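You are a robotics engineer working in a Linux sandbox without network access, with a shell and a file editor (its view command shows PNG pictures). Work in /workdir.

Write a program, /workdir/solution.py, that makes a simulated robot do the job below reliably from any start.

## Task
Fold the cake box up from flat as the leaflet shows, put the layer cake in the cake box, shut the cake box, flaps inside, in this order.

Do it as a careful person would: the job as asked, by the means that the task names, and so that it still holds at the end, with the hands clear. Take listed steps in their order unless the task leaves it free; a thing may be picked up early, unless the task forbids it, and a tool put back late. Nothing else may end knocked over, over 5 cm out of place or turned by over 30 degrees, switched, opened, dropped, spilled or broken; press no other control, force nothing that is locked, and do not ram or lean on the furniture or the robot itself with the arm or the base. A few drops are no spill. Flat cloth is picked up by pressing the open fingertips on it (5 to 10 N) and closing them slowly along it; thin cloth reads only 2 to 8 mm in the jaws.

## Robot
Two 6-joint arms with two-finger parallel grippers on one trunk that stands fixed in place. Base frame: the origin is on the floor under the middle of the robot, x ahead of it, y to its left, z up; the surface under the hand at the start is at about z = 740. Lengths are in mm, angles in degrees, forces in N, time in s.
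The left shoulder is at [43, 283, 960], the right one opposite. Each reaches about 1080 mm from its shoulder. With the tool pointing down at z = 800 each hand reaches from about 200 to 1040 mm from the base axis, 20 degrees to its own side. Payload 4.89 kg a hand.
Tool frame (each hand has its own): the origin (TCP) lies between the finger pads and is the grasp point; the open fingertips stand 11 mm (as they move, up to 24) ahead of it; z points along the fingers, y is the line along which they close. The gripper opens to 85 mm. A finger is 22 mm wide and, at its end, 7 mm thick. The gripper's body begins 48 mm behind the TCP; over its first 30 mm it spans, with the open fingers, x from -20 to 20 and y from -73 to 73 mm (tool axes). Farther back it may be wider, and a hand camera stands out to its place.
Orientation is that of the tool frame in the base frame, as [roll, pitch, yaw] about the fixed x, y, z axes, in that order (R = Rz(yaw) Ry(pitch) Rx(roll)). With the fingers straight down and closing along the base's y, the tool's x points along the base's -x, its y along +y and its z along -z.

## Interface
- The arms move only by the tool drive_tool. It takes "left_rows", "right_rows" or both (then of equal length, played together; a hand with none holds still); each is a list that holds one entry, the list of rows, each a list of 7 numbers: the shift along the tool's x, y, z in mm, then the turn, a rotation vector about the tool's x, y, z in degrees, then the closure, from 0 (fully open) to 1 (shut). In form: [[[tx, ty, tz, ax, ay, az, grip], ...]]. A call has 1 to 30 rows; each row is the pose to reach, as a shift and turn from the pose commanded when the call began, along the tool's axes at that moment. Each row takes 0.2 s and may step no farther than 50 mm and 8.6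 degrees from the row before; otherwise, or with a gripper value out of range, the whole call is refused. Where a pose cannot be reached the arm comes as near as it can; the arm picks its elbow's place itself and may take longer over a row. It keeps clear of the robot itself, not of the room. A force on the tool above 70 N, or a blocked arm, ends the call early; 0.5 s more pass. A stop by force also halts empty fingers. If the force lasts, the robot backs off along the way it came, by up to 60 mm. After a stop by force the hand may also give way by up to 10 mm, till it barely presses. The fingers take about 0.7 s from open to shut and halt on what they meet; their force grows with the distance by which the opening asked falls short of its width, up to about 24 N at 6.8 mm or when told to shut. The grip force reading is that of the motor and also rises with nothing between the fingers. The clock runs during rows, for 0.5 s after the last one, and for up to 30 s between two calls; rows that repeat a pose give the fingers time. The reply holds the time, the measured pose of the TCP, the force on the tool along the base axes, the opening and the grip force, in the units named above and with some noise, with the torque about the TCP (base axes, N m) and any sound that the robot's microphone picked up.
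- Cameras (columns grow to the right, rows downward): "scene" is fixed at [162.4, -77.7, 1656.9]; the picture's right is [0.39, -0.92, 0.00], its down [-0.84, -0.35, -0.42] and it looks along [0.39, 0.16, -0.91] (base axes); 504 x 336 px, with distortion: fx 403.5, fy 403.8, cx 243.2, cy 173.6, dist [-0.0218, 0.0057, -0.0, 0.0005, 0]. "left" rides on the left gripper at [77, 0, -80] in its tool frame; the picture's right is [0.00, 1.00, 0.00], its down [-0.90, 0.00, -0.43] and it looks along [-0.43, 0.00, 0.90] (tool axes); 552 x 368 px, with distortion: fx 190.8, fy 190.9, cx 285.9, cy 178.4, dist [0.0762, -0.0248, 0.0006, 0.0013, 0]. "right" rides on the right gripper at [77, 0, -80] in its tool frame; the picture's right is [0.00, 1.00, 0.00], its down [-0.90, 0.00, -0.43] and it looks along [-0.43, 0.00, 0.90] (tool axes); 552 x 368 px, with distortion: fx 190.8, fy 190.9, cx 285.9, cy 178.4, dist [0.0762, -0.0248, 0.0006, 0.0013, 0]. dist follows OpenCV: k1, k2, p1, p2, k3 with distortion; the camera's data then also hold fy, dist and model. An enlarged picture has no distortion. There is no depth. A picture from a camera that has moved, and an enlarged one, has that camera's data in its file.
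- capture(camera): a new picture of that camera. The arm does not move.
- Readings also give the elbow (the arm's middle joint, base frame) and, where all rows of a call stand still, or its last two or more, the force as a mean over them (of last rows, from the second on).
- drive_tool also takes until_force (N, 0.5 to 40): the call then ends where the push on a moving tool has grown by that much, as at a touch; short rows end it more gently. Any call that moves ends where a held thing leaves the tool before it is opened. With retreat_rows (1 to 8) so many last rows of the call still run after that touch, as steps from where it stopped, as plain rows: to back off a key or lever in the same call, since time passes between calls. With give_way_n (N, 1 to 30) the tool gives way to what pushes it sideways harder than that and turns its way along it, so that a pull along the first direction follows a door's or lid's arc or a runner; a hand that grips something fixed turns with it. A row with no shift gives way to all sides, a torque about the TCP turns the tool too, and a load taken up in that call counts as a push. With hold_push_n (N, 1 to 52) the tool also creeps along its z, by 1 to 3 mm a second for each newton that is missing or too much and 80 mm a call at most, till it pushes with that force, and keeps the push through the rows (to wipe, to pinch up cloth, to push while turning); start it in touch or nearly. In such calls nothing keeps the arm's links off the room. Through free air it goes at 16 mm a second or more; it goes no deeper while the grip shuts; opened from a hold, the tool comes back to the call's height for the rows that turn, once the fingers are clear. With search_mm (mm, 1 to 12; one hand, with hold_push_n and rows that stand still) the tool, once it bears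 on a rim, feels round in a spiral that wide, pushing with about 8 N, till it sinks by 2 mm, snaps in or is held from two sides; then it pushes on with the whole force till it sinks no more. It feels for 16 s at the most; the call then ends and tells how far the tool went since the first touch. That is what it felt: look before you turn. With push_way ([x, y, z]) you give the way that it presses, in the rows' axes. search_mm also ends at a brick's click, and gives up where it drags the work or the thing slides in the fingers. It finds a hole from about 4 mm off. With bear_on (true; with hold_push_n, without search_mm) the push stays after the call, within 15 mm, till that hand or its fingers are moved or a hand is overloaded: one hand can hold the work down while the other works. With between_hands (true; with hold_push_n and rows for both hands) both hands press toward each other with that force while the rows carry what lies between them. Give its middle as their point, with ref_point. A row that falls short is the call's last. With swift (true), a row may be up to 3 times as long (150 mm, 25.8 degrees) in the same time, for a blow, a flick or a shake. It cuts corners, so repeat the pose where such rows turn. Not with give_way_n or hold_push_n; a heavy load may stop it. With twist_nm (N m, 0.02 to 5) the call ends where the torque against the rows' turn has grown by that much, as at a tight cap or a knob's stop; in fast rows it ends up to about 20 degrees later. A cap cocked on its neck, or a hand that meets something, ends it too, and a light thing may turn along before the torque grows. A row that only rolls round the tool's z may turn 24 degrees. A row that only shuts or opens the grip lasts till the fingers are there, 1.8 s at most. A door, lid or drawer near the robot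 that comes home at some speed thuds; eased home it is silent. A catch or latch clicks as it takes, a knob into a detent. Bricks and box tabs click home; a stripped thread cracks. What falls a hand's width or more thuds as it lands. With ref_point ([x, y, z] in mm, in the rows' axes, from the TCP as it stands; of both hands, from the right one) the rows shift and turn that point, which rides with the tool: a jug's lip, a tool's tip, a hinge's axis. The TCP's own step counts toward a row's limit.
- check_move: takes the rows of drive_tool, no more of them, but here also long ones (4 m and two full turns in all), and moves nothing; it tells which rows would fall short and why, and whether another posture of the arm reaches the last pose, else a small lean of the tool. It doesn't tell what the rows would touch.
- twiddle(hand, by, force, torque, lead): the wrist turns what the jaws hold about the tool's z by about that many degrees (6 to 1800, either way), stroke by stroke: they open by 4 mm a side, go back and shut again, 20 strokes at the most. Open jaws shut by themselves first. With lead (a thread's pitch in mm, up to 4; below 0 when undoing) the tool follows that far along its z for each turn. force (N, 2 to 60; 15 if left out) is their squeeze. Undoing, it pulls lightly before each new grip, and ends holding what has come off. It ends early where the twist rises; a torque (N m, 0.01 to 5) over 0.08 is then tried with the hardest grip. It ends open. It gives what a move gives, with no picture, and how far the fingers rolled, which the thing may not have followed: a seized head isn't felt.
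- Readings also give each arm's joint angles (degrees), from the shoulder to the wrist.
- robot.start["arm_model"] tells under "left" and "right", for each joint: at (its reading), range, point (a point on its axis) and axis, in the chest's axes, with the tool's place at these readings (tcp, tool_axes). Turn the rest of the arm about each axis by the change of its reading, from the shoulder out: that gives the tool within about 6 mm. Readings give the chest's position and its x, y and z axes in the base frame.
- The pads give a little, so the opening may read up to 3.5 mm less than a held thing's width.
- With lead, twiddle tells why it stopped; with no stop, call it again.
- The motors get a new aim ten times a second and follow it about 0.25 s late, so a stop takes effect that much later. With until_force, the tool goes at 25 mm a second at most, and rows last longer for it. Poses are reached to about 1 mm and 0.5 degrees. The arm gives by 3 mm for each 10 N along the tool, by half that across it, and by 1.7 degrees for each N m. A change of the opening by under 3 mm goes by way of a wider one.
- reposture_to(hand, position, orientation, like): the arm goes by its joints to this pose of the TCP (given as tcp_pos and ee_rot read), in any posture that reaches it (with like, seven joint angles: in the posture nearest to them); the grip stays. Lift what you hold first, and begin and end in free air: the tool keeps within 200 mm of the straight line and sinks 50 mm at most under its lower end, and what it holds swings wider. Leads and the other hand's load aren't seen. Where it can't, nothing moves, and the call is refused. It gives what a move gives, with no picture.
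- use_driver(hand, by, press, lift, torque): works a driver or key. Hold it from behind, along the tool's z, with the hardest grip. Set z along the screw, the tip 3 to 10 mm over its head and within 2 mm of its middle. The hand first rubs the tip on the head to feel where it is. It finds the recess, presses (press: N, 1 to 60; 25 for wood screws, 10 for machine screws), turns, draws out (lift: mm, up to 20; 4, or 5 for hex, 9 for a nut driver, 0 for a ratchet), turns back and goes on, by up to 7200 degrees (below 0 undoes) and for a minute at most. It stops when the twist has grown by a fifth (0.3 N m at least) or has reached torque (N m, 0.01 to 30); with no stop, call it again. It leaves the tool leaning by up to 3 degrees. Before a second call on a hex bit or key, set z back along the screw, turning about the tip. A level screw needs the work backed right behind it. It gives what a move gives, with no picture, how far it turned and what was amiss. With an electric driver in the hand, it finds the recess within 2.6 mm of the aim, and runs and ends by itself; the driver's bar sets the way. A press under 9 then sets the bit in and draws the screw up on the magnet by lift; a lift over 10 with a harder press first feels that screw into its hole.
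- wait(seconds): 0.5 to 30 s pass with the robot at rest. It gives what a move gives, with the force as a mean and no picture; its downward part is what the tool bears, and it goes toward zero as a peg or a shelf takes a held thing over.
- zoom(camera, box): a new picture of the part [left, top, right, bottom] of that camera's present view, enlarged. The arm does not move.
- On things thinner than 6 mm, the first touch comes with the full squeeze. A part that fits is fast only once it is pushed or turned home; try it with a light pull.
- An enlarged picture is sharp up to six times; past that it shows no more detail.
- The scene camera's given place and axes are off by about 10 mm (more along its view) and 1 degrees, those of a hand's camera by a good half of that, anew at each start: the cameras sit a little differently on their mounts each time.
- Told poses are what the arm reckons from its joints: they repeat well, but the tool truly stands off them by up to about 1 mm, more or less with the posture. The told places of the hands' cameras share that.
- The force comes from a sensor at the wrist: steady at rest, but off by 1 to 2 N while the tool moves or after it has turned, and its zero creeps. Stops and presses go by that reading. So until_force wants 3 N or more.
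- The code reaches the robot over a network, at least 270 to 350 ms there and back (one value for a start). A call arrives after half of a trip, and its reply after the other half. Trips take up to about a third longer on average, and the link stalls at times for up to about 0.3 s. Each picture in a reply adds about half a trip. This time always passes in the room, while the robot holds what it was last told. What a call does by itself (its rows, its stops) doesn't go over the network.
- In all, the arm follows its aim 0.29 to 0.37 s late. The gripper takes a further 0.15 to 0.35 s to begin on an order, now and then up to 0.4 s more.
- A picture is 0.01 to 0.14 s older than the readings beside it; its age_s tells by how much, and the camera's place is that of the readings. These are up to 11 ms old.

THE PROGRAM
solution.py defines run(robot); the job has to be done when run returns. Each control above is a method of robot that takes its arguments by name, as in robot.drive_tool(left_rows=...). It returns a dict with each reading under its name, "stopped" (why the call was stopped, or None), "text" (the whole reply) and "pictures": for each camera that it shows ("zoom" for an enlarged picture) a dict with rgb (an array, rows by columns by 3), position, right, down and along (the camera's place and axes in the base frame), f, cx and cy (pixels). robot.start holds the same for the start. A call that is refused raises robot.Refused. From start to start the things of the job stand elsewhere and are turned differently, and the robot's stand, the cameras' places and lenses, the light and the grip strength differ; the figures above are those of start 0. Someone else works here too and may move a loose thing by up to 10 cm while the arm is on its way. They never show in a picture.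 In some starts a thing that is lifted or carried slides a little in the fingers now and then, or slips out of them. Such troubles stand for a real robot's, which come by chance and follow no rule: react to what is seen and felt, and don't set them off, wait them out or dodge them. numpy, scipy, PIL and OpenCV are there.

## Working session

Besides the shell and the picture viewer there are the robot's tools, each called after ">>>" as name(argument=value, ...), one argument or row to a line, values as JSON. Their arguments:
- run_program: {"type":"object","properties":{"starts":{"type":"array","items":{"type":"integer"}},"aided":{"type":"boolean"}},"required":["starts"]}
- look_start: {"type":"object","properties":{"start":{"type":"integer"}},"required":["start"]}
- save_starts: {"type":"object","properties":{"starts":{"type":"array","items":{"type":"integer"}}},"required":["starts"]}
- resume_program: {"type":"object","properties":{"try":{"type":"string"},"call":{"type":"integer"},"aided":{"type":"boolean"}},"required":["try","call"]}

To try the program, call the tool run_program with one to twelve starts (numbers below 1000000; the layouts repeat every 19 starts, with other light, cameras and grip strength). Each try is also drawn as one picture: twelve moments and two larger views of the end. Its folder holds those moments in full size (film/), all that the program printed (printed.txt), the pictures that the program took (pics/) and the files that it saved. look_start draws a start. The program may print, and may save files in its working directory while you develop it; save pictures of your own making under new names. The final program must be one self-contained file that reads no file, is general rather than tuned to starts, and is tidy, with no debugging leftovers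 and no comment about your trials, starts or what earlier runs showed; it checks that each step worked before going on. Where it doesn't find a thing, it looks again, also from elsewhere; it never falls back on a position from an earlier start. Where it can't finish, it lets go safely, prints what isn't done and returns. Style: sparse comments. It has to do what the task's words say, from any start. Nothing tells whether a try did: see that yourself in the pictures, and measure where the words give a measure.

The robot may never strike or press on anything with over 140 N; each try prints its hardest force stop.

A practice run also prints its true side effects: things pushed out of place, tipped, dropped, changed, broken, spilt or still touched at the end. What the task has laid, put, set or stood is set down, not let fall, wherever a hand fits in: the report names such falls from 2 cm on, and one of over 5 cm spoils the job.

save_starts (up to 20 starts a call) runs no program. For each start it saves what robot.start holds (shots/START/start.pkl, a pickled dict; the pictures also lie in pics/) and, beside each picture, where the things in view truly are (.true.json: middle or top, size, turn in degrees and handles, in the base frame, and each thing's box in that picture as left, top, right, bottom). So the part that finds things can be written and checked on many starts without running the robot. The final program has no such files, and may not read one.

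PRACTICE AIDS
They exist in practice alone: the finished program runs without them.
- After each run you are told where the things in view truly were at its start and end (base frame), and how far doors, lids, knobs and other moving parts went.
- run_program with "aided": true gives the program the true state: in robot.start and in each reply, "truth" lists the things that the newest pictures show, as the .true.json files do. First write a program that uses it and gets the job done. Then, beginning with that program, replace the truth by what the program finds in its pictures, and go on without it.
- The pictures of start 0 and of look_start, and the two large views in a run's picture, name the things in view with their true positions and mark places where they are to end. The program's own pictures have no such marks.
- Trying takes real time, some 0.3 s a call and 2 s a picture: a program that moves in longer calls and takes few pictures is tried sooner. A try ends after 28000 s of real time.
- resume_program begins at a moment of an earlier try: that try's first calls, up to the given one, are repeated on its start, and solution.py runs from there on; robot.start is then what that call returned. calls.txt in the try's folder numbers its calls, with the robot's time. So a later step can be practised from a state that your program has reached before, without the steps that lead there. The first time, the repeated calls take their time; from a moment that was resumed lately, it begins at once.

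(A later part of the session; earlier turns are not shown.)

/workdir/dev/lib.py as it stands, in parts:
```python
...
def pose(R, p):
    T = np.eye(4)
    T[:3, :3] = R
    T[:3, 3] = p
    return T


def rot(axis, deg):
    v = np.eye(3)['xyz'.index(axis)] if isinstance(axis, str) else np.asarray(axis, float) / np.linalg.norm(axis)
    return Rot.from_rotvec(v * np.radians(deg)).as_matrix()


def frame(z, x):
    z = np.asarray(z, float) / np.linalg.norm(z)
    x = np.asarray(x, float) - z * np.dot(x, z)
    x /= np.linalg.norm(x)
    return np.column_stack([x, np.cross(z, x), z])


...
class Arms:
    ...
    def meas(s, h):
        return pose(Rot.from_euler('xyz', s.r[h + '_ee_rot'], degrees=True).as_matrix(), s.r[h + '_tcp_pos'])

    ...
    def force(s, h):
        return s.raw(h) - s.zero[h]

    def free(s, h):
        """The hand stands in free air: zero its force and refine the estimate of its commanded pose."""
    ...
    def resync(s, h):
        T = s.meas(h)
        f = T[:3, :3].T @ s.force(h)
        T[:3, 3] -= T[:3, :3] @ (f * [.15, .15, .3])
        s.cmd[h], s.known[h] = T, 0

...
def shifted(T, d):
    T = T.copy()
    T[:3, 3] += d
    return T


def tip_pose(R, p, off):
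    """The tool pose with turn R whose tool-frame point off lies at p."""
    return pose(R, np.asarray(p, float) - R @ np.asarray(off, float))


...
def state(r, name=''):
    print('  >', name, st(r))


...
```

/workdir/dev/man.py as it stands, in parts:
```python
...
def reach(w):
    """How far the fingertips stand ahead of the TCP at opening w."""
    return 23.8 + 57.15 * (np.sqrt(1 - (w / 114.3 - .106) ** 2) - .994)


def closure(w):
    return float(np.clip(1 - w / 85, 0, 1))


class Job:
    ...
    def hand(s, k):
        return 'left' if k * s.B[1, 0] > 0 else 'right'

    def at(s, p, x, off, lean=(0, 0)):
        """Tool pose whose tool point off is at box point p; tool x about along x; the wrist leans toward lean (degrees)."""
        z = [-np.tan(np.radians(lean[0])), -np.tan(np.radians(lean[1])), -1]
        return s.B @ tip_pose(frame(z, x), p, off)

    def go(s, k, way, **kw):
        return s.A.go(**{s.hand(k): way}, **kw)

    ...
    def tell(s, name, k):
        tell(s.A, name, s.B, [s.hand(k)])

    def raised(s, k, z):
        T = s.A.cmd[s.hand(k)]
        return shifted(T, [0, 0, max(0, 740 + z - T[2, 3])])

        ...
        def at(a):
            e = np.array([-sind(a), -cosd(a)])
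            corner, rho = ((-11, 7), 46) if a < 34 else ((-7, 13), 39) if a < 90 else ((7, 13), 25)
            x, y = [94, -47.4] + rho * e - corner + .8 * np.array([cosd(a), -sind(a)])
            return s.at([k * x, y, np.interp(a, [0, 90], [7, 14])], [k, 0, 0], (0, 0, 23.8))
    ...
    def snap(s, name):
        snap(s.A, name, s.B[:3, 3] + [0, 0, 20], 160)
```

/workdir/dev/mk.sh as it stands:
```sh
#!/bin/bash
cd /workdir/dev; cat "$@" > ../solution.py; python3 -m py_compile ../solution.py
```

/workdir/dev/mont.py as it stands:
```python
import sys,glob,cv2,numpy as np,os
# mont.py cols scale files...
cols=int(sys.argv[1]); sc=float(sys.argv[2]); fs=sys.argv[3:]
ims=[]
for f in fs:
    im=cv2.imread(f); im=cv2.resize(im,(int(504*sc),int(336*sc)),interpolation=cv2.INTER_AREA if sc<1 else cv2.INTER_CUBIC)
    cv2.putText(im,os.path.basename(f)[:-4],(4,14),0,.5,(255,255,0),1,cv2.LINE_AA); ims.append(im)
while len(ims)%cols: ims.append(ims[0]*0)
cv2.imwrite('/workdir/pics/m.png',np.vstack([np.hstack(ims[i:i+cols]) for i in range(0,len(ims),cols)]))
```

>>> run_program(
  starts=[18],
  aided=true,
)

```text
start 18: the program ran to its end; ended at 116 s after 52 calls; force stops 0; side effects: cake box is still touched; cake box inner is still touched; cake box back is still touched; picture: runs/018_start18/film.png
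truly, at the start (base frame, mm): cake box middle [515.0, 159.0, 741.0], turned 94.0 degrees; layer cake middle [536.0, -103.0, 767.0], turned 105.0 degrees; cake box inside top [514.0, 159.0, 742.0], turned 94.0 degrees; cake board middle [536.0, -103.0, 746.0], turned 101.0 degrees; cake box left side middle [524.0, 47.0, 741.0], turned to -0.0 degrees (shut 90.0, open 0.0); cake box left front ear middle [598.0, 53.0, 741.0], turned to -0.0 degrees (shut 90.0, open 0.0); cake box right front ear middle [580.0, 276.0, 741.0], turned to -0.0 degrees (shut 90.0, open 0.0); cake box right side middle [506.0, 271.0, 741.0], turned to -0.0 degrees (shut 90.0, open 0.0); cake box left lid wing middle [383.0, 46.0, 741.0], turned to 0.0 degrees (shut 90.0, open 0.0); box leaflet middle [830.0, 229.0, 873.0], turned -84.0 degrees; cake box front wall middle [586.0, 164.0, 741.0], turned to -0.0 degrees (shut 90.0, open 0.0); cake box wall top middle [609.0, 166.0, 741.0], turned to -0.0 degrees (shut 90.0, open 0.0); cake box inner wall middle [632.0, 168.0, 741.0], turned to -0.0 degrees (shut 90.0, open 0.0); cake box back wall middle [445.0, 153.0, 741.0], turned to 0.0 degrees (shut 90.0, open 0.0); cake box right lid wing middle [367.0, 250.0, 741.0], turned to 0.0 degrees (shut 90.0, open 0.0); cake box lid middle [378.0, 148.0, 741.0], turned to 0.0 degrees (shut 90.0, open 0.0)
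truly, at the end (base frame, mm): cake box middle [517.0, 158.0, 741.0], turned 94.0 degrees; layer cake middle [536.0, -103.0, 767.0], turned 105.0 degrees; cake box inside top [516.0, 158.0, 742.0], turned 94.0 degrees; cake box wall top middle [565.0, 162.0, 785.0], turned to 44.2 degrees (shut 90.0, open 0.0); cake box inner wall middle [558.0, 161.0, 767.0], turned to 120.6 degrees (shut 90.0, open 0.0); cake box front wall middle [567.0, 162.0, 762.0], turned to 89.7 degrees (shut 90.0, open 0.0); cake box right front ear middle [560.0, 226.0, 763.0], turned to 89.5 degrees (shut 90.0, open 0.0); cake box back wall middle [447.0, 153.0, 741.0], turned to 0.0 degrees (shut 90.0, open 0.0); cake box left side middle [524.0, 67.0, 762.0], turned to 88.1 degrees (shut 90.0, open 0.0); cake box left front ear middle [569.0, 97.0, 763.0], turned to 89.5 degrees (shut 90.0, open 0.0); cake box right side middle [511.0, 250.0, 762.0], turned to 88.1 degrees (shut 90.0, open 0.0); cake box lid middle [380.0, 149.0, 741.0], turned to 0.3 degrees (shut 90.0, open 0.0); cake box left lid wing middle [385.0, 46.0, 741.0], turned to 0.2 degrees (shut 90.0, open 0.0); cake box lid flap middle [317.0, 144.0, 742.0], turned to -0.0 degrees (shut 90.0, open 0.0); cake box right lid wing middle [370.0, 251.0, 741.0], turned to 0.1 degrees (shut 90.0, open 0.0); cake board middle [536.0, -103.0, 746.0], turned 101.0 degrees
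truly, parts that move: cake box left side turns from 90 (shut) to 0 (open) degrees: -0 at the start, -0 to 157.2 on the way, 88.1 at the end; cake box left front ear turns from 90 (shut) to 0 (open) degrees: -0 at the start, -51.2 to 143.9 on the way, 89.5 at the end; cake box right front ear turns from 90 (shut) to 0 (open) degrees: -0 at the start, -46.3 to 141.4 on the way, 89.5 at the end; cake box right side turns from 90 (shut) to 0 (open) degrees: -0 at the start, -0 to 155.9 on the way, 88.1 at the end; cake box left lid wing turns from 90 (shut) to 0 (open) degrees: 0 at the start, 0 to 0.2 on the way, 0.2 at the end; cake box front wall turns from 90 (shut) to 0 (open) degrees: -0 at the start, -0 to 90.6 on the way, 89.7 at the end; cake box wall top turns from 90 (shut) to 0 (open) degrees: -0 at the start, -0 to 54.3 on the way, 44.2 at the end; cake box inner wall turns from 90 (shut) to 0 (open) degrees: -0 at the start, -0 to 144.2 on the way, 120.6 at the end
RE=-26
   stop: stopped in row 3 (left hand): the held thing left the tool; the comman
ear 48 t=49 l p[73.0 -86.8 34.2] f[0.6 -0.5 -0.4] box 516,158,741 y94 t0 LS=77 RS=85 LE=75 RE=48
ear top t=52 l p[71.9 -40.7 38.0] f[-0.4 -1.1 0.1] box 516,158,741 y94 t0 LS=77 RS=76 LE=75 RE=141
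ear rest t=54 l p[67.4 -80.2 35.6] f[0.5 0.7 -0.6] box 516,158,741 y94 t0 LS=77 RS=76 LE=75 RE=74
  > s2 box 516,158,741 y94 t0 LS=77 RS=76 LE=75 RE=74
   catch z -0.6 d 37.6 at [39.6 -0.3] push 7.1 fz 1.6
hook top t=68 l p[14.9 -76.1 37.9] f[-0.2 -0.2 1.2] box 515,159,741 y95 t0 LS=77 RS=76 LE=82 RE=82 WT=15 IW=144
hook rest t=70 l p[15.0 -127.2 54.2] f[0.2 1.4 0.0] box 515,159,741 y95 t0 LS=77 RS=75 LE=75 RE=74 WT=6 IW=76
   catch z -0.8 d 42.9 at [45.6 -0.3] push 7.9 fz -0.5
front top t=81 l p[15.2 -72.8 62.7] f[-0.6 -1.0 0.3] box 515,159,741 y95 t0 LS=73 RS=72 LE=84 RE=85 FW=72 WT=7 IW=74
front rest t=82 l p[15.5 -120.5 73.9] f[-0.6 0.9 -0.6] box 515,159,741 y95 t0 LS=73 RS=72 LE=75 RE=74 FW=35 WT=6 IW=74
  > s3 box 515,159,741 y95 t0 LS=73 RS=72 LE=75 RE=74 FW=35 WT=6 IW=74
roll 108 t=91 l p[20.0 -65.3 68.7] f[1.7 -2.9 7.5] w26.4 box 515,159,741 y95 t0 LS=75 RS=74 LE=92 RE=93 FW=59 WT=8 IW=95
roll 112 t=92 l p[20.1 -46.7 57.7] f[0.2 -2.2 1.2] w26.4 box 515,159,741 y95 t0 LS=86 RS=85 LE=89 RE=89 FW=84 WT=9 IW=103
  > r1 box 515,159,741 y95 t0 LS=86 RS=85 LE=89 RE=89 FW=84 WT=9 IW=103
roll 180 t=97 l p[20.4 -46.8 45.0] f[0.6 0.4 1.3] w19.6 box 516,159,741 y95 t0 LS=88 RS=88 LE=90 RE=90 FW=90 WT=39 IW=123
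shut t=104 l p[20.0 -47.2 44.5] f[-0.8 1.8 0.1] w7.2 box 517,158,741 y94 t0 LS=88 RS=88 LE=90 RE=90 FW=91 WT=50 IW=126
  > r2 box 517,158,741 y94 t0 LS=88 RS=88 LE=90 RE=90 FW=91 WT=50 IW=126
down 2 t=106 l p[20.0 -47.9 43.5] f[1.2 -1.8 2.2] w6.0 box 517,158,741 y94 t0 LS=88 RS=88 LE=90 RE=90 FW=91 WT=53 IW=127
down 4 t=107 l p[20.0 -47.9 43.4] f[1.1 0.3 7.7] w6.0 box 517,159,741 y94 t0 LS=88 RS=88 LE=90 RE=90 FW=91 WT=53 IW=126
down 6 t=109 l p[20.0 -48.0 43.4] f[3.7 1.4 11.5] w6.0 box 517,158,741 y94 t0 LS=88 RS=88 LE=90 RE=90 FW=91 WT=54 IW=126
down 9 t=110 l p[20.0 -48.0 43.3] f[3.4 2.7 19.9] w6.0 box 517,158,741 y94 t0 LS=88 RS=88 LE=90 RE=90 FW=91 WT=54 IW=125
down 12 t=112 l p[20.0 -48.0 43.3] f[4.4 6.0 28.9] w6.0 box 517,158,741 y94 t0 LS=88 RS=88 LE=90 RE=90 FW=91 WT=54 IW=125
open t=115 l p[19.9 -47.5 43.5] f[1.2 2.1 -0.3] w16.0 box 517,158,741 y94 t0 LS=88 RS=88 LE=90 RE=90 FW=90 WT=44 IW=121
  > r4 box 517,158,741 y94 t0 LS=88 RS=88 LE=90 RE=90 FW=90 WT=44 IW=121
```

```bash
cd /workdir && tail -16 runs/018_start18/calls.txt; cat > dev/e10.py <<'E'

def run(robot):
    J = Job(robot); A = J.A
    k = -1 if J.hand(-1) == 'left' else 1
    T = A.cmd['left']
    J.go(k, [(T, closure(9))])
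    A.free('left')
    J.tell('loose', k)
    J.go(k, [(T, closure(3))])
    J.tell('light', k); print(A.r['left_gripper_force'])
    for dz in (3, 6, 9, 12, 15):
        J.go(k, [(shifted(T, [0, 0, -dz]), closure(3))] * 2)
        J.tell(f'down {dz}', k)
    J.go(k, [(shifted(T, [0, 0, -6]), closure(3))] * 2)
    J.go(k, [(shifted(T, [0, 0, -6]), closure(16))])
    J.tell('open', k)
    J.go(k, [(shifted(T, [0, 0, -6]), closure(40))])
    J.tell('open', k)
    J.snap('r5')
E
dev/mk.sh lib.py man.py e10.py
```

```text
37 82.4 s drive_tool
38 82.9 s zoom
39 87.1 s drive_tool
40 90.8 s drive_tool
41 92.5 s drive_tool
42 92.9 s zoom
43 97.0 s drive_tool
44 103.5 s drive_tool
45 103.8 s zoom
46 106.0 s drive_tool
47 107.4 s drive_tool
48 108.9 s drive_tool
49 110.4 s drive_tool
50 111.8 s drive_tool
51 114.8 s drive_tool
52 115.2 s zoom
```

>>> resume_program(
  try="018_start18",
  call=44,
  aided=true,
)

```text
start 18: the program ran to its end; ended at 120 s after 12 calls; force stops 0; side effects: cake box is still touched; cake box inner is still touched; cake box back is still touched; picture: runs/019_start18/film.png
truly, at the start (base frame, mm): cake box middle [515.0, 159.0, 741.0], turned 94.0 degrees; layer cake middle [536.0, -103.0, 767.0], turned 105.0 degrees; cake box inside top [514.0, 159.0, 742.0], turned 94.0 degrees; cake board middle [536.0, -103.0, 746.0], turned 101.0 degrees; cake box left side middle [524.0, 47.0, 741.0], turned to -0.0 degrees (shut 90.0, open 0.0); cake box left front ear middle [598.0, 53.0, 741.0], turned to -0.0 degrees (shut 90.0, open 0.0); cake box right front ear middle [580.0, 276.0, 741.0], turned to -0.0 degrees (shut 90.0, open 0.0); cake box right side middle [506.0, 271.0, 741.0], turned to -0.0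 degrees (shut 90.0, open 0.0); cake box left lid wing middle [383.0, 46.0, 741.0], turned to 0.0 degrees (shut 90.0, open 0.0); box leaflet middle [830.0, 229.0, 873.0], turned -84.0 degrees; cake box front wall middle [586.0, 164.0, 741.0], turned to -0.0 degrees (shut 90.0, open 0.0); cake box wall top middle [609.0, 166.0, 741.0], turned to -0.0 degrees (shut 90.0, open 0.0); cake box inner wall middle [632.0, 168.0, 741.0], turned to -0.0 degrees (shut 90.0, open 0.0); cake box back wall middle [445.0, 153.0, 741.0], turned to 0.0 degrees (shut 90.0, open 0.0); cake box right lid wing middle [367.0, 250.0, 741.0], turned to 0.0 degrees (shut 90.0, open 0.0); cake box lid middle [378.0, 148.0, 741.0], turned to 0.0 degrees (shut 90.0, open 0.0)
truly, at the end (base frame, mm): cake box middle [517.0, 159.0, 741.0], turned 94.0 degrees; layer cake middle [536.0, -103.0, 767.0], turned 105.0 degrees; cake box inside top [516.0, 159.0, 742.0], turned 94.0 degrees; cake box wall top middle [566.0, 162.0, 785.0], turned to 39.7 degrees (shut 90.0, open 0.0); cake box inner wall middle [553.0, 161.0, 770.0], turned to 107.2 degrees (shut 90.0, open 0.0); cake box front wall middle [567.0, 163.0, 762.0], turned to 87.9 degrees (shut 90.0, open 0.0); cake box right front ear middle [559.0, 227.0, 763.0], turned to 89.4 degrees (shut 90.0, open 0.0); cake box back wall middle [446.0, 153.0, 741.0], turned to 0.0 degrees (shut 90.0, open 0.0); cake box left side middle [524.0, 67.0, 762.0], turned to 88.0 degrees (shut 90.0, open 0.0); cake box left front ear middle [569.0, 98.0, 763.0], turned to 89.4 degrees (shut 90.0, open 0.0); cake box right side middle [510.0, 250.0, 762.0], turned to 88.0 degrees (shut 90.0, open 0.0); cake box lid middle [380.0, 148.0, 741.0], turned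 to 0.3 degrees (shut 90.0, open 0.0); cake box left lid wing middle [385.0, 46.0, 741.0], turned to 0.2 degrees (shut 90.0, open 0.0); cake box lid flap middle [317.0, 144.0, 742.0], turned to -0.0 degrees (shut 90.0, open 0.0); cake box right lid wing middle [369.0, 251.0, 741.0], turned to 0.1 degrees (shut 90.0, open 0.0); cake board middle [536.0, -103.0, 746.0], turned 101.0 degrees
truly, parts that move: cake box left side turns from 90 (shut) to 0 (open) degrees: -0 at the start, -0 to 157.2 on the way, 88 at the end; cake box left front ear turns from 90 (shut) to 0 (open) degrees: -0 at the start, -51.2 to 143.9 on the way, 89.4 at the end; cake box right front ear turns from 90 (shut) to 0 (open) degrees: -0 at the start, -46.3 to 141.4 on the way, 89.4 at the end; cake box right side turns from 90 (shut) to 0 (open) degrees: -0 at the start, -0 to 155.9 on the way, 88 at the end; cake box left lid wing turns from 90 (shut) to 0 (open) degrees: 0 at the start, 0 to 0.2 on the way, 0.2 at the end; cake box front wall turns from 90 (shut) to 0 (open) degrees: -0 at the start, -0 to 90.6 on the way, 87.9 at the end; cake box wall top turns from 90 (shut) to 0 (open) degrees: -0 at the start, -0 to 55.3 on the way, 39.7 at the end; cake box inner wall turns from 90 (shut) to 0 (open) degrees: -0 at the start, -0 to 144.2 on the way, 107.2 at the end
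loose t=105 l p[20.7 -46.7 44.2] f[0.0 0.0 0.0] w10.0 box 517,158,741 y94 t0 LS=88 RS=88 LE=90 RE=90 FW=90 WT=47 IW=125
light t=107 l p[20.7 -46.9 44.1] f[0.9 -4.6 0.0] w6.0 box 517,158,741 y94 t0 LS=88 RS=88 LE=90 RE=90 FW=91 WT=53 IW=126
11.6
down 3 t=108 l p[20.5 -46.8 44.2] f[2.5 -1.8 6.8] w6.0 box 517,159,741 y94 t0 LS=88 RS=88 LE=90 RE=90 FW=91 WT=54 IW=125
down 6 t=110 l p[20.4 -46.8 44.1] f[3.1 -0.1 14.3] w6.0 box 517,158,741 y94 t0 LS=88 RS=88 LE=90 RE=90 FW=91 WT=55 IW=125
down 9 t=111 l p[20.2 -47.0 41.8] f[2.3 -0.3 15.8] w6.0 box 517,158,741 y94 t0 LS=88 RS=88 LE=90 RE=90 FW=91 WT=55 IW=124
down 12 t=113 l p[19.9 -47.1 38.9] f[2.1 -0.2 15.0] w6.0 box 517,158,741 y94 t0 LS=88 RS=88 LE=90 RE=90 FW=91 WT=55 IW=124
down 15 t=114 l p[19.6 -47.2 35.6] f[1.9 -0.1 15.2] w6.4 box 517,158,741 y94 t0 LS=88 RS=88 LE=90 RE=90 FW=91 WT=55 IW=124
open t=117 l p[20.6 -46.7 38.7] f[1.1 -1.1 0.5] w16.0 box 517,159,741 y94 t0 LS=88 RS=88 LE=90 RE=90 FW=90 WT=45 IW=124
open t=119 l p[20.6 -46.5 39.1] f[0.6 -2.4 0.2] w40.0 box 517,159,741 y94 t0 LS=88 RS=88 LE=89 RE=89 FW=88 WT=40 IW=107
  > r5 box 517,159,741 y94 t0 LS=88 RS=88 LE=89 RE=89 FW=88 WT=40 IW=107
```

```bash
cd /workdir && cat > dev/e10.py <<'E'

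def run(robot):
    J = Job(robot); A = J.A
    k = -1 if J.hand(-1) == 'left' else 1
    T = A.cmd['left']
    J.go(k, [(T, closure(9))])
    J.go(k, [(T, closure(4))])
    J.tell('light', k); print(A.r['left_gripper_force'])
    press = lambda z: (J.at([-k * 52, -47, z], [-k, 0, 0], (11, 0, 23.8), (-20 * k, 0)), 1)
    J.go(-k, [J.raised(-k, 90), press(70), press(52)])
    A.free('right')
    for z in (46, 43, 40, 37, 34):
        J.go(-k, [press(z)] * 2)
        J.tell(f'press {z}', -k)
    J.go(-k, [press(50), press(90)])
    J.go(k, [(T, closure(30))])
    J.tell('open', k)
    J.go(k, [J.raised(k, 120)])
    J.tell('up', k)
    J.snap('r5')
E
dev/mk.sh lib.py man.py e10.py
```

```text
(no output)
```

>>> resume_program(
  try="018_start18",
  call=44,
  aided=true,
)

```text
start 18: the program ran to its end; ended at 122 s after 13 calls; force stops 0; side effects: none; picture: runs/020_start18/film.png
truly, at the start (base frame, mm): cake box middle [515.0, 159.0, 741.0], turned 94.0 degrees; layer cake middle [536.0, -103.0, 767.0], turned 105.0 degrees; cake box inside top [514.0, 159.0, 742.0], turned 94.0 degrees; cake board middle [536.0, -103.0, 746.0], turned 101.0 degrees; cake box left side middle [524.0, 47.0, 741.0], turned to -0.0 degrees (shut 90.0, open 0.0); cake box left front ear middle [598.0, 53.0, 741.0], turned to -0.0 degrees (shut 90.0, open 0.0); cake box right front ear middle [580.0, 276.0, 741.0], turned to -0.0 degrees (shut 90.0, open 0.0); cake box right side middle [506.0, 271.0, 741.0], turned to -0.0 degrees (shut 90.0, open 0.0); cake box left lid wing middle [383.0, 46.0, 741.0], turned to 0.0 degrees (shut 90.0, open 0.0); box leaflet middle [830.0, 229.0, 873.0], turned -84.0 degrees; cake box front wall middle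 [586.0, 164.0, 741.0], turned to -0.0 degrees (shut 90.0, open 0.0); cake box wall top middle [609.0, 166.0, 741.0], turned to -0.0 degrees (shut 90.0, open 0.0); cake box inner wall middle [632.0, 168.0, 741.0], turned to -0.0 degrees (shut 90.0, open 0.0); cake box back wall middle [445.0, 153.0, 741.0], turned to 0.0 degrees (shut 90.0, open 0.0); cake box right lid wing middle [367.0, 250.0, 741.0], turned to 0.0 degrees (shut 90.0, open 0.0); cake box lid middle [378.0, 148.0, 741.0], turned to 0.0 degrees (shut 90.0, open 0.0)
truly, at the end (base frame, mm): cake box middle [517.0, 161.0, 741.0], turned 95.0 degrees; layer cake middle [536.0, -103.0, 767.0], turned 105.0 degrees; cake box inside top [516.0, 161.0, 742.0], turned 95.0 degrees; cake box inner wall middle [574.0, 166.0, 786.0], turned to 76.0 degrees (shut 90.0, open 0.0); cake box wall top middle [593.0, 168.0, 776.0], turned to 30.9 degrees (shut 90.0, open 0.0); cake box front wall middle [579.0, 166.0, 758.0], turned to 51.7 degrees (shut 90.0, open 0.0); cake box right front ear middle [562.0, 233.0, 766.0], turned to 81.0 degrees (shut 90.0, open 0.0); cake box left front ear middle [574.0, 98.0, 766.0], turned to 81.0 degrees (shut 90.0, open 0.0); cake box right side middle [509.0, 255.0, 762.0], turned to 81.2 degrees (shut 90.0, open 0.0); cake box left side middle [525.0, 67.0, 762.0], turned to 81.2 degrees (shut 90.0, open 0.0); cake box back wall middle [446.0, 155.0, 741.0], turned to 0.1 degrees (shut 90.0, open 0.0); cake box lid middle [380.0, 149.0, 741.0], turned to -0.1 degrees (shut 90.0, open 0.0); cake box right lid wing middle [368.0, 251.0, 741.0], turned to 0.1 degrees (shut 90.0, open 0.0); cake box left lid wing middle [386.0, 47.0, 741.0], turned to 0.2 degrees (shut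 90.0, open 0.0); cake board middle [536.0, -103.0, 746.0], turned 101.0 degrees; box leaflet middle [830.0, 229.0, 873.0], turned -84.0 degrees
truly, parts that move: cake box left side turns from 90 (shut) to 0 (open) degrees: -0 at the start, -0 to 88.2 on the way, 81.2 at the end; cake box left front ear turns from 90 (shut) to 0 (open) degrees: -0 at the start, -0 to 81 on the way, 81 at the end; cake box right front ear turns from 90 (shut) to 0 (open) degrees: -0 at the start, -0 to 90 on the way, 81 at the end; cake box right side turns from 90 (shut) to 0 (open) degrees: -0 at the start, -0 to 88.2 on the way, 81.2 at the end; cake box left lid wing turns from 90 (shut) to 0 (open) degrees: 0 at the start, 0 to 0.2 on the way, 0.2 at the end; cake box front wall turns from 90 (shut) to 0 (open) degrees: -0 at the start, -0 to 90.6 on the way, 51.7 at the end; cake box wall top turns from 90 (shut) to 0 (open) degrees: -0 at the start, -0 to 56.3 on the way, 30.9 at the end; cake box inner wall turns from 90 (shut) to 0 (open) degrees: -0 at the start, -0 to 126.7 on the way, 76 at the end
light t=107 l p[20.8 -46.9 44.1] f[1.5 -2.7 -0.3] w6.0 box 517,158,741 y94 t0 LS=88 RS=88 RE=90 FW=91 WT=52 IW=127
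9.1
   short by 6.1 right []
press 46 t=110 r p[-50.2 -46.3 71.9] f[-0.2 0.4 1.1] box 517,158,741 y94 t0 LS=88 RS=88 RE=90 FW=91 WT=54 IW=125
press 43 t=112 r p[-50.2 -46.6 71.8] f[-0.8 1.4 4.9] box 517,158,742 y94 t1 LS=88 RS=88 RE=90 FW=91 WT=55 IW=125
press 40 t=113 r p[-50.1 -46.8 71.6] f[-2.5 2.1 10.6] box 517,158,742 y94 t1 LS=88 RS=88 RE=90 FW=91 WT=55 IW=124
press 37 t=115 r p[-50.1 -47.2 71.5] f[-3.9 3.4 16.6] box 517,158,742 y94 t1 LS=88 RS=88 RE=90 FW=90 WT=56 IW=124
press 34 t=116 r p[-50.0 -47.3 71.4] f[-3.7 3.5 22.4] box 517,158,742 y95 t1 LS=88 RS=88 RE=90 FW=90 WT=56 IW=123
open t=119 l p[20.4 -46.6 44.7] f[2.0 -1.7 -0.1] w30.4 box 523,159,741 y94 t0 LS=88 RS=88 RE=89 FW=87 WT=38 IW=102
up t=121 l p[24.1 -45.2 108.5] f[6.2 -5.9 -31.0] w30.4 box 517,161,741 y95 t0 LS=82 RS=81 RE=81 FW=52 WT=31 IW=76
  > r5 box 517,161,741 y95 t0 LS=81 RS=81 LE=81 RE=81 FW=52 WT=31 IW=76
```

```bash
cd /workdir && cat > dev/e10.py <<'E'

def run(robot):
    J = Job(robot); A = J.A
    k = -1 if J.hand(-1) == 'left' else 1
    T = A.cmd['left']
    A.zero['right'] = np.zeros(3); A.resync('right')
    J.go(k, [(shifted(T, J.B[:3, 1] * 1.5), closure(11))])
    T = A.cmd['left']
    press = lambda z: (J.at([-k * 52, -47, z], [-k, 0, 0], (11, 0, 23.8), (-20 * k, 0)), 1)
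    J.go(-k, [J.raised(-k, 90), press(70), press(56)])
    A.free('right')
    for z in (46, 43, 40, 37):
        J.go(-k, [press(z)] * 2)
        J.tell(f'press {z}', -k)
    robot.zoom(camera='right', box=[186, 150, 386, 283])
    J.snap('r5')
    for w in (8, 5, 2):
        J.go(k, [(T, closure(w))])
        J.tell(f'w {w}', k)
    for z in (33, 29):
        J.go(-k, [press(z)] * 2)
        J.tell(f'press {z}', -k)
    J.snap('r6')
    J.go(-k, [press(50), press(90)])
    J.go(k, [(T, closure(30))])
    J.tell('open', k)
E
dev/mk.sh lib.py man.py e10.py
```

```text
(no output)
```

>>> resume_program(
  try="018_start18",
  call=44,
  aided=true,
)

```text
start 18: the program ran to its end; ended at 127 s after 18 calls; force stops 0; side effects: cake box inner is still touched; picture: runs/021_start18/film.png
truly, at the start (base frame, mm): cake box middle [515.0, 159.0, 741.0], turned 94.0 degrees; layer cake middle [536.0, -103.0, 767.0], turned 105.0 degrees; cake box inside top [514.0, 159.0, 742.0], turned 94.0 degrees; cake board middle [536.0, -103.0, 746.0], turned 101.0 degrees; cake box left side middle [524.0, 47.0, 741.0], turned to -0.0 degrees (shut 90.0, open 0.0); cake box left front ear middle [598.0, 53.0, 741.0], turned to -0.0 degrees (shut 90.0, open 0.0); cake box right front ear middle [580.0, 276.0, 741.0], turned to -0.0 degrees (shut 90.0, open 0.0); cake box right side middle [506.0, 271.0, 741.0], turned to -0.0 degrees (shut 90.0, open 0.0); cake box left lid wing middle [383.0, 46.0, 741.0], turned to 0.0 degrees (shut 90.0, open 0.0); box leaflet middle [830.0, 229.0, 873.0], turned -84.0 degrees; cake box front wall middle [586.0, 164.0, 741.0], turned to -0.0 degrees (shut 90.0, open 0.0); cake box wall top middle [609.0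, 166.0, 741.0], turned to -0.0 degrees (shut 90.0, open 0.0); cake box inner wall middle [632.0, 168.0, 741.0], turned to -0.0 degrees (shut 90.0, open 0.0); cake box back wall middle [445.0, 153.0, 741.0], turned to 0.0 degrees (shut 90.0, open 0.0); cake box right lid wing middle [367.0, 250.0, 741.0], turned to 0.0 degrees (shut 90.0, open 0.0); cake box lid middle [378.0, 148.0, 741.0], turned to 0.0 degrees (shut 90.0, open 0.0)
truly, at the end (base frame, mm): cake box middle [524.0, 159.0, 741.0], turned 94.0 degrees; layer cake middle [536.0, -103.0, 767.0], turned 105.0 degrees; cake box inside top [523.0, 159.0, 742.0], turned 94.0 degrees; cake box wall top middle [574.0, 162.0, 785.0], turned to 37.0 degrees (shut 90.0, open 0.0); cake box inner wall middle [558.0, 161.0, 772.0], turned to 100.9 degrees (shut 90.0, open 0.0); cake box front wall middle [575.0, 162.0, 762.0], turned to 86.6 degrees (shut 90.0, open 0.0); cake box right front ear middle [567.0, 227.0, 763.0], turned to 89.3 degrees (shut 90.0, open 0.0); cake box right side middle [518.0, 250.0, 762.0], turned to 87.8 degrees (shut 90.0, open 0.0); cake box left side middle [530.0, 67.0, 762.0], turned to 87.8 degrees (shut 90.0, open 0.0); cake box back wall middle [453.0, 154.0, 741.0], turned to -0.0 degrees (shut 90.0, open 0.0); cake box lid middle [386.0, 150.0, 741.0], turned to 0.0 degrees (shut 90.0, open 0.0); cake box right lid wing middle [377.0, 252.0, 741.0], turned to 0.1 degrees (shut 90.0, open 0.0); cake box left lid wing middle [391.0, 47.0, 741.0], turned to 0.2 degrees (shut 90.0, open 0.0); cake board middle [536.0, -103.0, 746.0], turned 101.0 degrees; cake box lid flap middle [324.0, 145.0, 741.0], turned to -0.0 degrees (shut 90.0, open 0.0); box leaflet middle [830.0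, 229.0, 873.0], turned -84.0 degrees
truly, parts that move: cake box left side turns from 90 (shut) to 0 (open) degrees: -0 at the start, -0 to 88.1 on the way, 87.8 at the end; cake box left front ear turns from 90 (shut) to 0 (open) degrees: -0 at the start, -0 to 89.6 on the way, 89.6 at the end; cake box right front ear turns from 90 (shut) to 0 (open) degrees: -0 at the start, -0 to 90 on the way, 89.3 at the end; cake box right side turns from 90 (shut) to 0 (open) degrees: -0 at the start, -0 to 88.1 on the way, 87.8 at the end; cake box left lid wing turns from 90 (shut) to 0 (open) degrees: 0 at the start, 0 to 0.2 on the way, 0.2 at the end; cake box front wall turns from 90 (shut) to 0 (open) degrees: -0 at the start, -0 to 90.6 on the way, 86.6 at the end; cake box wall top turns from 90 (shut) to 0 (open) degrees: -0 at the start, -0 to 56.7 on the way, 37 at the end; cake box inner wall turns from 90 (shut) to 0 (open) degrees: -0 at the start, -0 to 126 on the way, 100.9 at the end
press 46 t=109 r p[-49.8 -46.3 73.0] f[0.3 0.7 2.8] box 518,159,741 y94 t0 LS=88 RS=88 RE=90 FW=90 WT=41 IW=124
press 43 t=110 r p[-49.7 -46.6 72.7] f[0.1 0.6 8.6] box 518,159,741 y94 t0 LS=88 RS=88 RE=90 FW=90 WT=41 IW=124
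press 40 t=112 r p[-49.8 -47.1 72.6] f[-0.3 1.2 13.1] box 518,159,741 y94 t1 LS=88 RS=88 RE=90 FW=90 WT=42 IW=123
press 37 t=113 r p[-49.8 -47.6 72.4] f[-1.0 2.9 19.1] box 518,159,742 y94 t1 LS=88 RS=88 RE=90 FW=90 WT=46 IW=120
  > r5 box 518,159,742 y94 t1 LS=88 RS=88 RE=90 FW=90 WT=46 IW=120
w 8 t=116 l p[20.8 -46.1 44.5] f[2.9 -5.4 -0.4] w8.4 box 517,158,743 y95 t2 LS=88 RS=88 RE=90 FW=90 WT=50 IW=124 BW=-1
w 5 t=118 l p[20.8 -46.1 44.4] f[4.0 -6.5 -0.3] w6.8 box 516,157,742 y96 t2 LS=88 RS=88 RE=90 FW=91 WT=55 IW=124 BW=-1
w 2 t=120 l p[20.9 -45.9 44.5] f[3.5 -6.6 -0.5] w6.8 box 516,157,742 y96 t1 LS=88 RS=88 RE=90 FW=91 WT=55 IW=124 BW=-1
press 33 t=122 r p[-49.4 -46.6 71.5] f[-1.7 6.5 27.6] box 516,157,742 y96 t1 LS=88 RS=88 RE=90 FW=91 WT=55 IW=124 BW=-1
press 29 t=123 r p[-49.3 -46.9 71.3] f[-2.9 8.3 34.5] box 517,157,742 y96 t1 LS=88 RS=88 RE=90 FW=90 WT=56 IW=123 BW=-1
  > r6 box 517,157,742 y96 t1 LS=88 RS=88 RE=90 FW=90 WT=57 IW=123 BW=-1
open t=127 l p[20.0 -44.9 44.5] f[2.3 -2.0 0.6] w30.4 box 524,159,741 y94 t0 LS=88 RS=88 RE=89 FW=87 WT=37 IW=101
```

```bash
cd /workdir && ls runs/021_start18/pics; d=runs/021_start18; python3 dev/mont.py 3 1.3 $(ls $d/pics/*zoom.png | head -1) $d/r5.png $d/r6.png
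```

```text
070_zoom.json
070_zoom.png
071_scene.json
071_scene.png
072_zoom.json
072_zoom.png
079_scene.json
079_scene.png
080_zoom.json
080_zoom.png
```

View /workdir/pics/m.png

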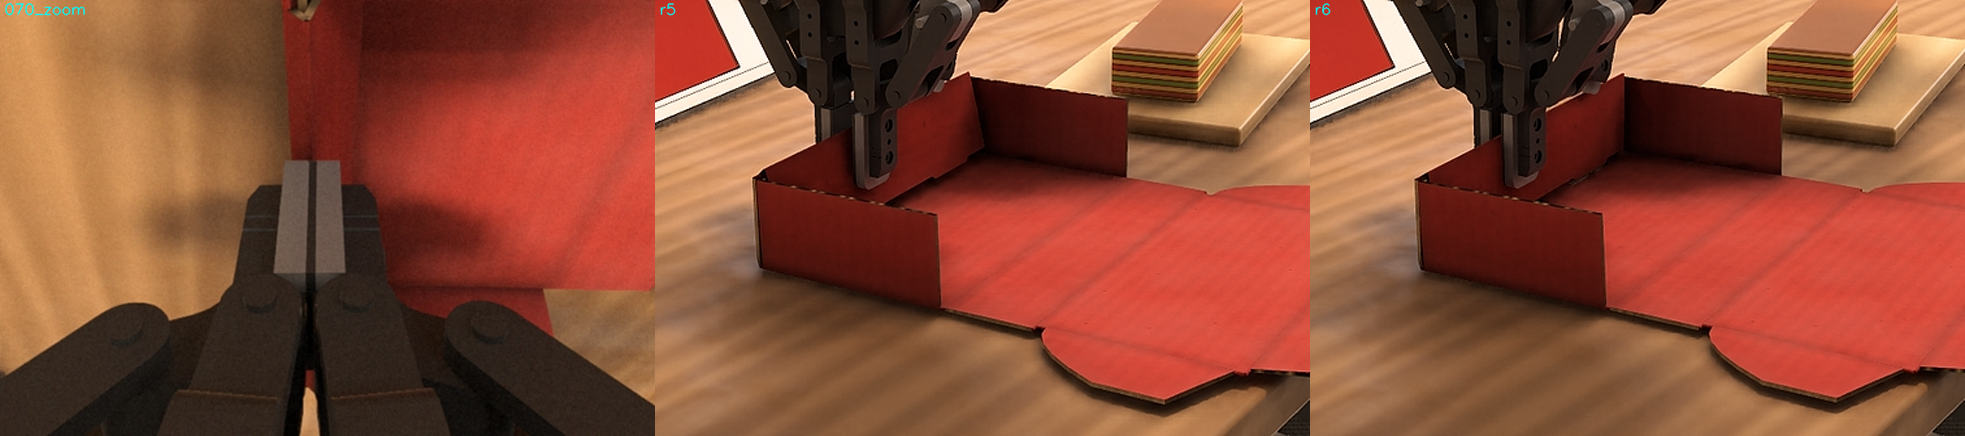

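```bash
cd /workdir && python3 -c "
import cv2,numpy as np
a=[cv2.imread('runs/021_start18/r%d.png'%i) for i in (5,6)]
def c(x,x0,y0,w,h,s): return cv2.resize(np.clip(x[y0:y0+h,x0:x0+w].astype(float)*1.8,0,255).astype('uint8'),None,fx=s,fy=s,interpolation=cv2.INTER_CUBIC)
cv2.imwrite('pics/m.png',np.vstack([np.hstack([c(x,60,110,80,70,7),c(x,170,95,100,70,7)]) for x in a]))"
```

```text
(no output)
```

View /workdir/pics/m.png

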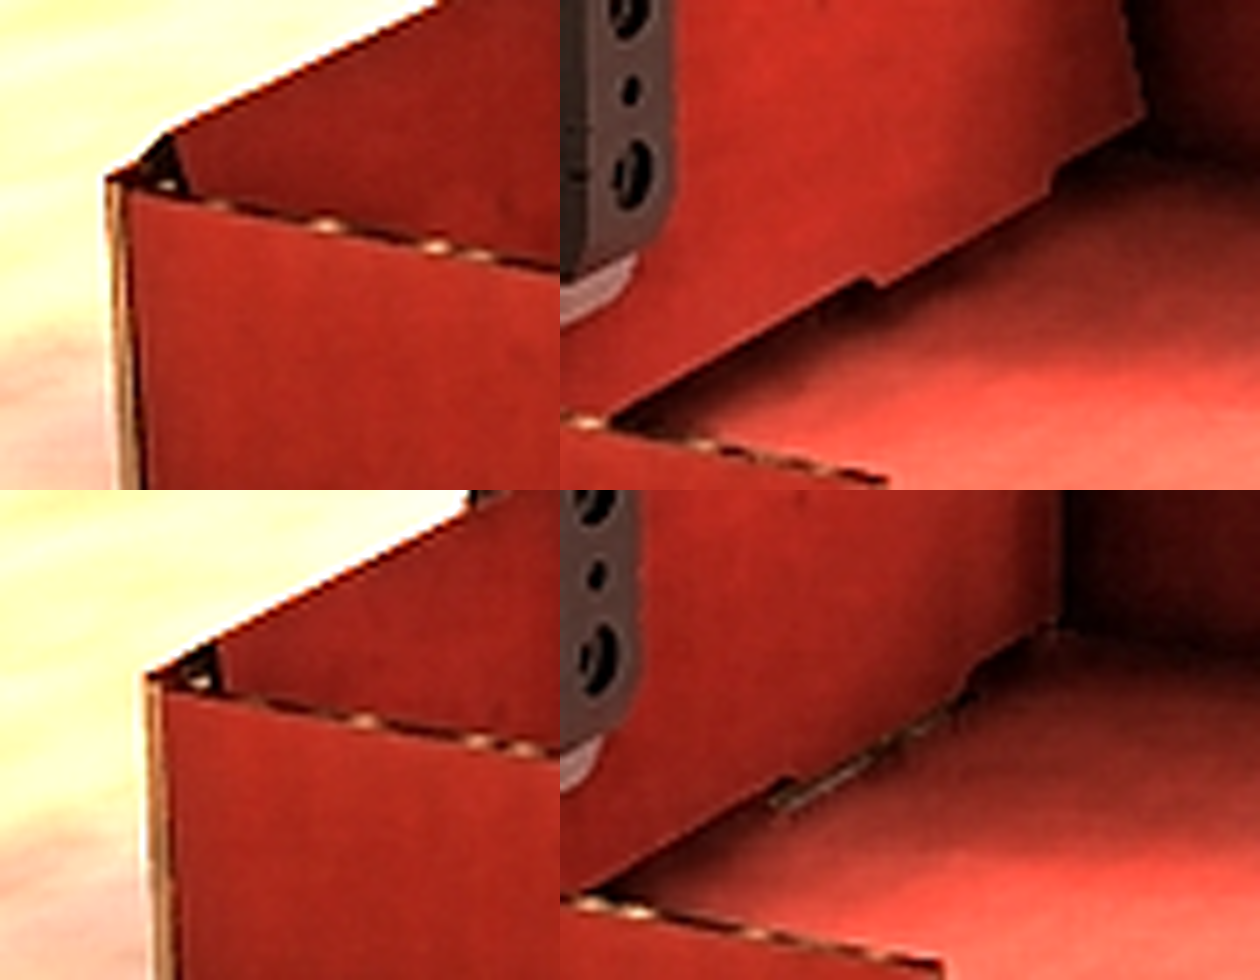

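```bash
cd /workdir && cat > dev/e10.py <<'E'

def run(robot):
    J = Job(robot); A = J.A
    k = -1 if J.hand(-1) == 'left' else 1
    T = A.cmd['left']
    A.zero['right'] = np.zeros(3); A.resync('right')
    J.go(k, [(shifted(T, J.B[:3, 1] * 0.5), closure(9))])
    T = A.cmd['left']
    J.go(k, [(T, closure(6))])
    press = lambda z: (J.at([-k * 52, -48 + max(0, 46 - z) * .25, z], [-k, 0, 0], (11, 0, 23.8), (-20 * k, 0)), 1)
    J.go(-k, [J.raised(-k, 90), press(70), press(56)])
    A.free('right')
    for z in (43, 37, 31, 26, 22, 18):
        J.go(-k, [press(z)] * 2)
        J.tell(f'press {z}', -k)
        if A.force('right')[2] > 56 or 'click' in A.r['text']: break
    J.snap('r6')
    J.go(-k, [press(50), press(90)])
    J.go(k, [(T, closure(30))])
    J.tell('open', k)
E
dev/mk.sh lib.py man.py e10.py
```

```text
(no output)
```

>>> resume_program(
  try="018_start18",
  call=44,
  aided=true,
)

```text
start 18: the program ran to its end; ended at 124 s after 14 calls; force stops 0; side effects: none; picture: runs/022_start18/film.png
truly, at the start (base frame, mm): cake box middle [515.0, 159.0, 741.0], turned 94.0 degrees; layer cake middle [536.0, -103.0, 767.0], turned 105.0 degrees; cake box inside top [514.0, 159.0, 742.0], turned 94.0 degrees; cake board middle [536.0, -103.0, 746.0], turned 101.0 degrees; cake box left side middle [524.0, 47.0, 741.0], turned to -0.0 degrees (shut 90.0, open 0.0); cake box left front ear middle [598.0, 53.0, 741.0], turned to -0.0 degrees (shut 90.0, open 0.0); cake box right front ear middle [580.0, 276.0, 741.0], turned to -0.0 degrees (shut 90.0, open 0.0); cake box right side middle [506.0, 271.0, 741.0], turned to -0.0 degrees (shut 90.0, open 0.0); cake box left lid wing middle [383.0, 46.0, 741.0],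 turned to 0.0 degrees (shut 90.0, open 0.0); box leaflet middle [830.0, 229.0, 873.0], turned -84.0 degrees; cake box front wall middle [586.0, 164.0, 741.0], turned to -0.0 degrees (shut 90.0, open 0.0); cake box wall top middle [609.0, 166.0, 741.0], turned to -0.0 degrees (shut 90.0, open 0.0); cake box inner wall middle [632.0, 168.0, 741.0], turned to -0.0 degrees (shut 90.0, open 0.0); cake box back wall middle [445.0, 153.0, 741.0], turned to 0.0 degrees (shut 90.0, open 0.0); cake box right lid wing middle [367.0, 250.0, 741.0], turned to 0.0 degrees (shut 90.0, open 0.0); cake box lid middle [378.0, 148.0, 741.0], turned to 0.0 degrees (shut 90.0, open 0.0)
truly, at the end (base frame, mm): cake box middle [517.0, 159.0, 741.0], turned 94.0 degrees; layer cake middle [536.0, -103.0, 767.0], turned 105.0 degrees; cake box inside top [516.0, 159.0, 742.0], turned 94.0 degrees; cake box wall top middle [564.0, 162.0, 783.0], turned to 92.7 degrees (shut 90.0, open 0.0); cake box inner wall middle [562.0, 162.0, 762.0], turned to 86.3 degrees (shut 90.0, open 0.0); cake box front wall middle [567.0, 162.0, 762.0], turned to 89.3 degrees (shut 90.0, open 0.0); cake box right front ear middle [560.0, 226.0, 762.0], turned to 89.6 degrees (shut 90.0, open 0.0); cake box right side middle [510.0, 250.0, 762.0], turned to 89.5 degrees (shut 90.0, open 0.0); cake box left side middle [524.0, 68.0, 762.0], turned to 89.5 degrees (shut 90.0, open 0.0); cake box back wall middle [446.0, 154.0, 741.0], turned to -0.0 degrees (shut 90.0, open 0.0); cake box lid middle [380.0, 149.0, 741.0], turned to 0.1 degrees (shut 90.0, open 0.0); cake box right lid wing middle [370.0, 251.0, 741.0], turned to 0.1 degrees (shut 90.0, open 0.0); cake box left lid wing middle [384.0, 46.0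, 741.0], turned to 0.2 degrees (shut 90.0, open 0.0); cake board middle [536.0, -103.0, 746.0], turned 101.0 degrees; cake box lid flap middle [317.0, 144.0, 741.0], turned to -0.0 degrees (shut 90.0, open 0.0); box leaflet middle [830.0, 229.0, 873.0], turned -84.0 degrees
truly, parts that move: cake box left side turns from 90 (shut) to 0 (open) degrees: -0 at the start, -0 to 89.5 on the way, 89.5 at the end; cake box left front ear turns from 90 (shut) to 0 (open) degrees: -0 at the start, -0 to -0 on the way, -0 at the end; cake box right front ear turns from 90 (shut) to 0 (open) degrees: -0 at the start, -0 to 90 on the way, 89.6 at the end; cake box right side turns from 90 (shut) to 0 (open) degrees: -0 at the start, -0 to 89.5 on the way, 89.5 at the end; cake box left lid wing turns from 90 (shut) to 0 (open) degrees: 0 at the start, 0 to 0.2 on the way, 0.2 at the end; cake box front wall turns from 90 (shut) to 0 (open) degrees: -0 at the start, -0 to 90.6 on the way, 89.3 at the end; cake box wall top turns from 90 (shut) to 0 (open) degrees: -0 at the start, -0 to 94.3 on the way, 92.7 at the end; cake box inner wall turns from 90 (shut) to 0 (open) degrees: -0 at the start, -0 to 127 on the way, 86.3 at the end
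press 43 t=111 r p[-50.6 -47.6 72.2] f[-0.9 0.2 5.6] box 517,158,741 y94 t0 LS=88 RS=88 RE=90 FW=91 WT=52 IW=126
press 37 t=112 r p[-50.7 -47.1 71.7] f[-3.0 1.2 17.1] box 517,158,741 y94 t0 LS=88 RS=88 RE=90 FW=90 WT=60 IW=120 BW=-0
press 31 t=114 r p[-50.6 -46.7 69.8] f[-1.9 1.4 25.4] box 517,158,741 y94 t0 LS=89 RS=89 RE=90 FW=90 WT=77 IW=104 BW=-0
   stop: stopped in row 2 (left hand): the held thing left the tool; the comman
press 26 t=117 r p[-50.8 -46.0 69.4] f[-3.4 -0.2 35.4] box 516,158,741 y94 t0 LS=89 RS=89 RE=90 FW=90 WT=89 IW=91
press 22 t=118 r p[-50.7 -46.0 69.2] f[-3.8 -0.1 41.6] box 516,158,741 y94 t0 LS=89 RS=89 RE=90 FW=90 WT=91 IW=90
press 18 t=120 r p[-50.7 -45.8 69.0] f[-4.8 -0.7 49.3] box 516,159,741 y94 t0 LS=89 RS=89 RE=90 FW=91 WT=93 IW=88
  > r6 box 516,159,741 y94 t0 LS=90 RS=90 RE=90 FW=91 WT=94 IW=87
open t=124 l p[20.4 -47.0 44.2] f[2.2 -1.5 -0.6] w30.4 box 517,159,741 y94 t0 LS=90 RS=90 RE=90 FW=89 WT=93 IW=86
```

```bash
cd /workdir
cat > dev/e9.py <<'E'

def run(robot):
    J = Job(robot); A = J.A
    cam = np.array([77, 0, -80.])
    k = -1 if J.hand(-1) == 'left' else 1
    Rt = frame([0.43 * k, 0, -0.9], [k, 0, 0])
    for y in (-75, 130):
        A.go(left=(J.B @ tip_pose(Rt, [k * 55, y, 260], cam), 0))
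        robot.zoom(camera='left', box=[196, 118, 376, 238])
    robot.capture(camera='left')
    H = lambda z: J.at([0, 30, z], [k, 0, 0], (0, 0, reach(85)))
    A.go(left=[(H(60), 0), H(6)])
    A.free('left')
    A.go(left=[A.cmd['left']] * 4, hold_push_n=8)
    J.tell('pressed', k)
    T0 = A.cmd['left']
    way = [pose(rot('z', -70 * t) @ T0[:3, :3], T0[:3, 3] + np.array([20, 90, 0]) * t) for t in np.linspace(0, 1, 15)[1:]]
    A.go(left=way, hold_push_n=8)
    J.tell('dragged', k)
    print(A.r['text'], [k for k in A.r])
    print('expect', (A.meas('left') @ np.linalg.inv(T0) @ J.B)[:3, 3], np.degrees(np.arctan2(*(A.meas('left') @ np.linalg.inv(T0) @ J.B)[[1, 0], 0])))
    A.go(left=J.raised(k, 200))
    state(robot.capture(camera='left'))
E
dev/mk.sh lib.py man.py e9.py
```

```text
(no output)
```

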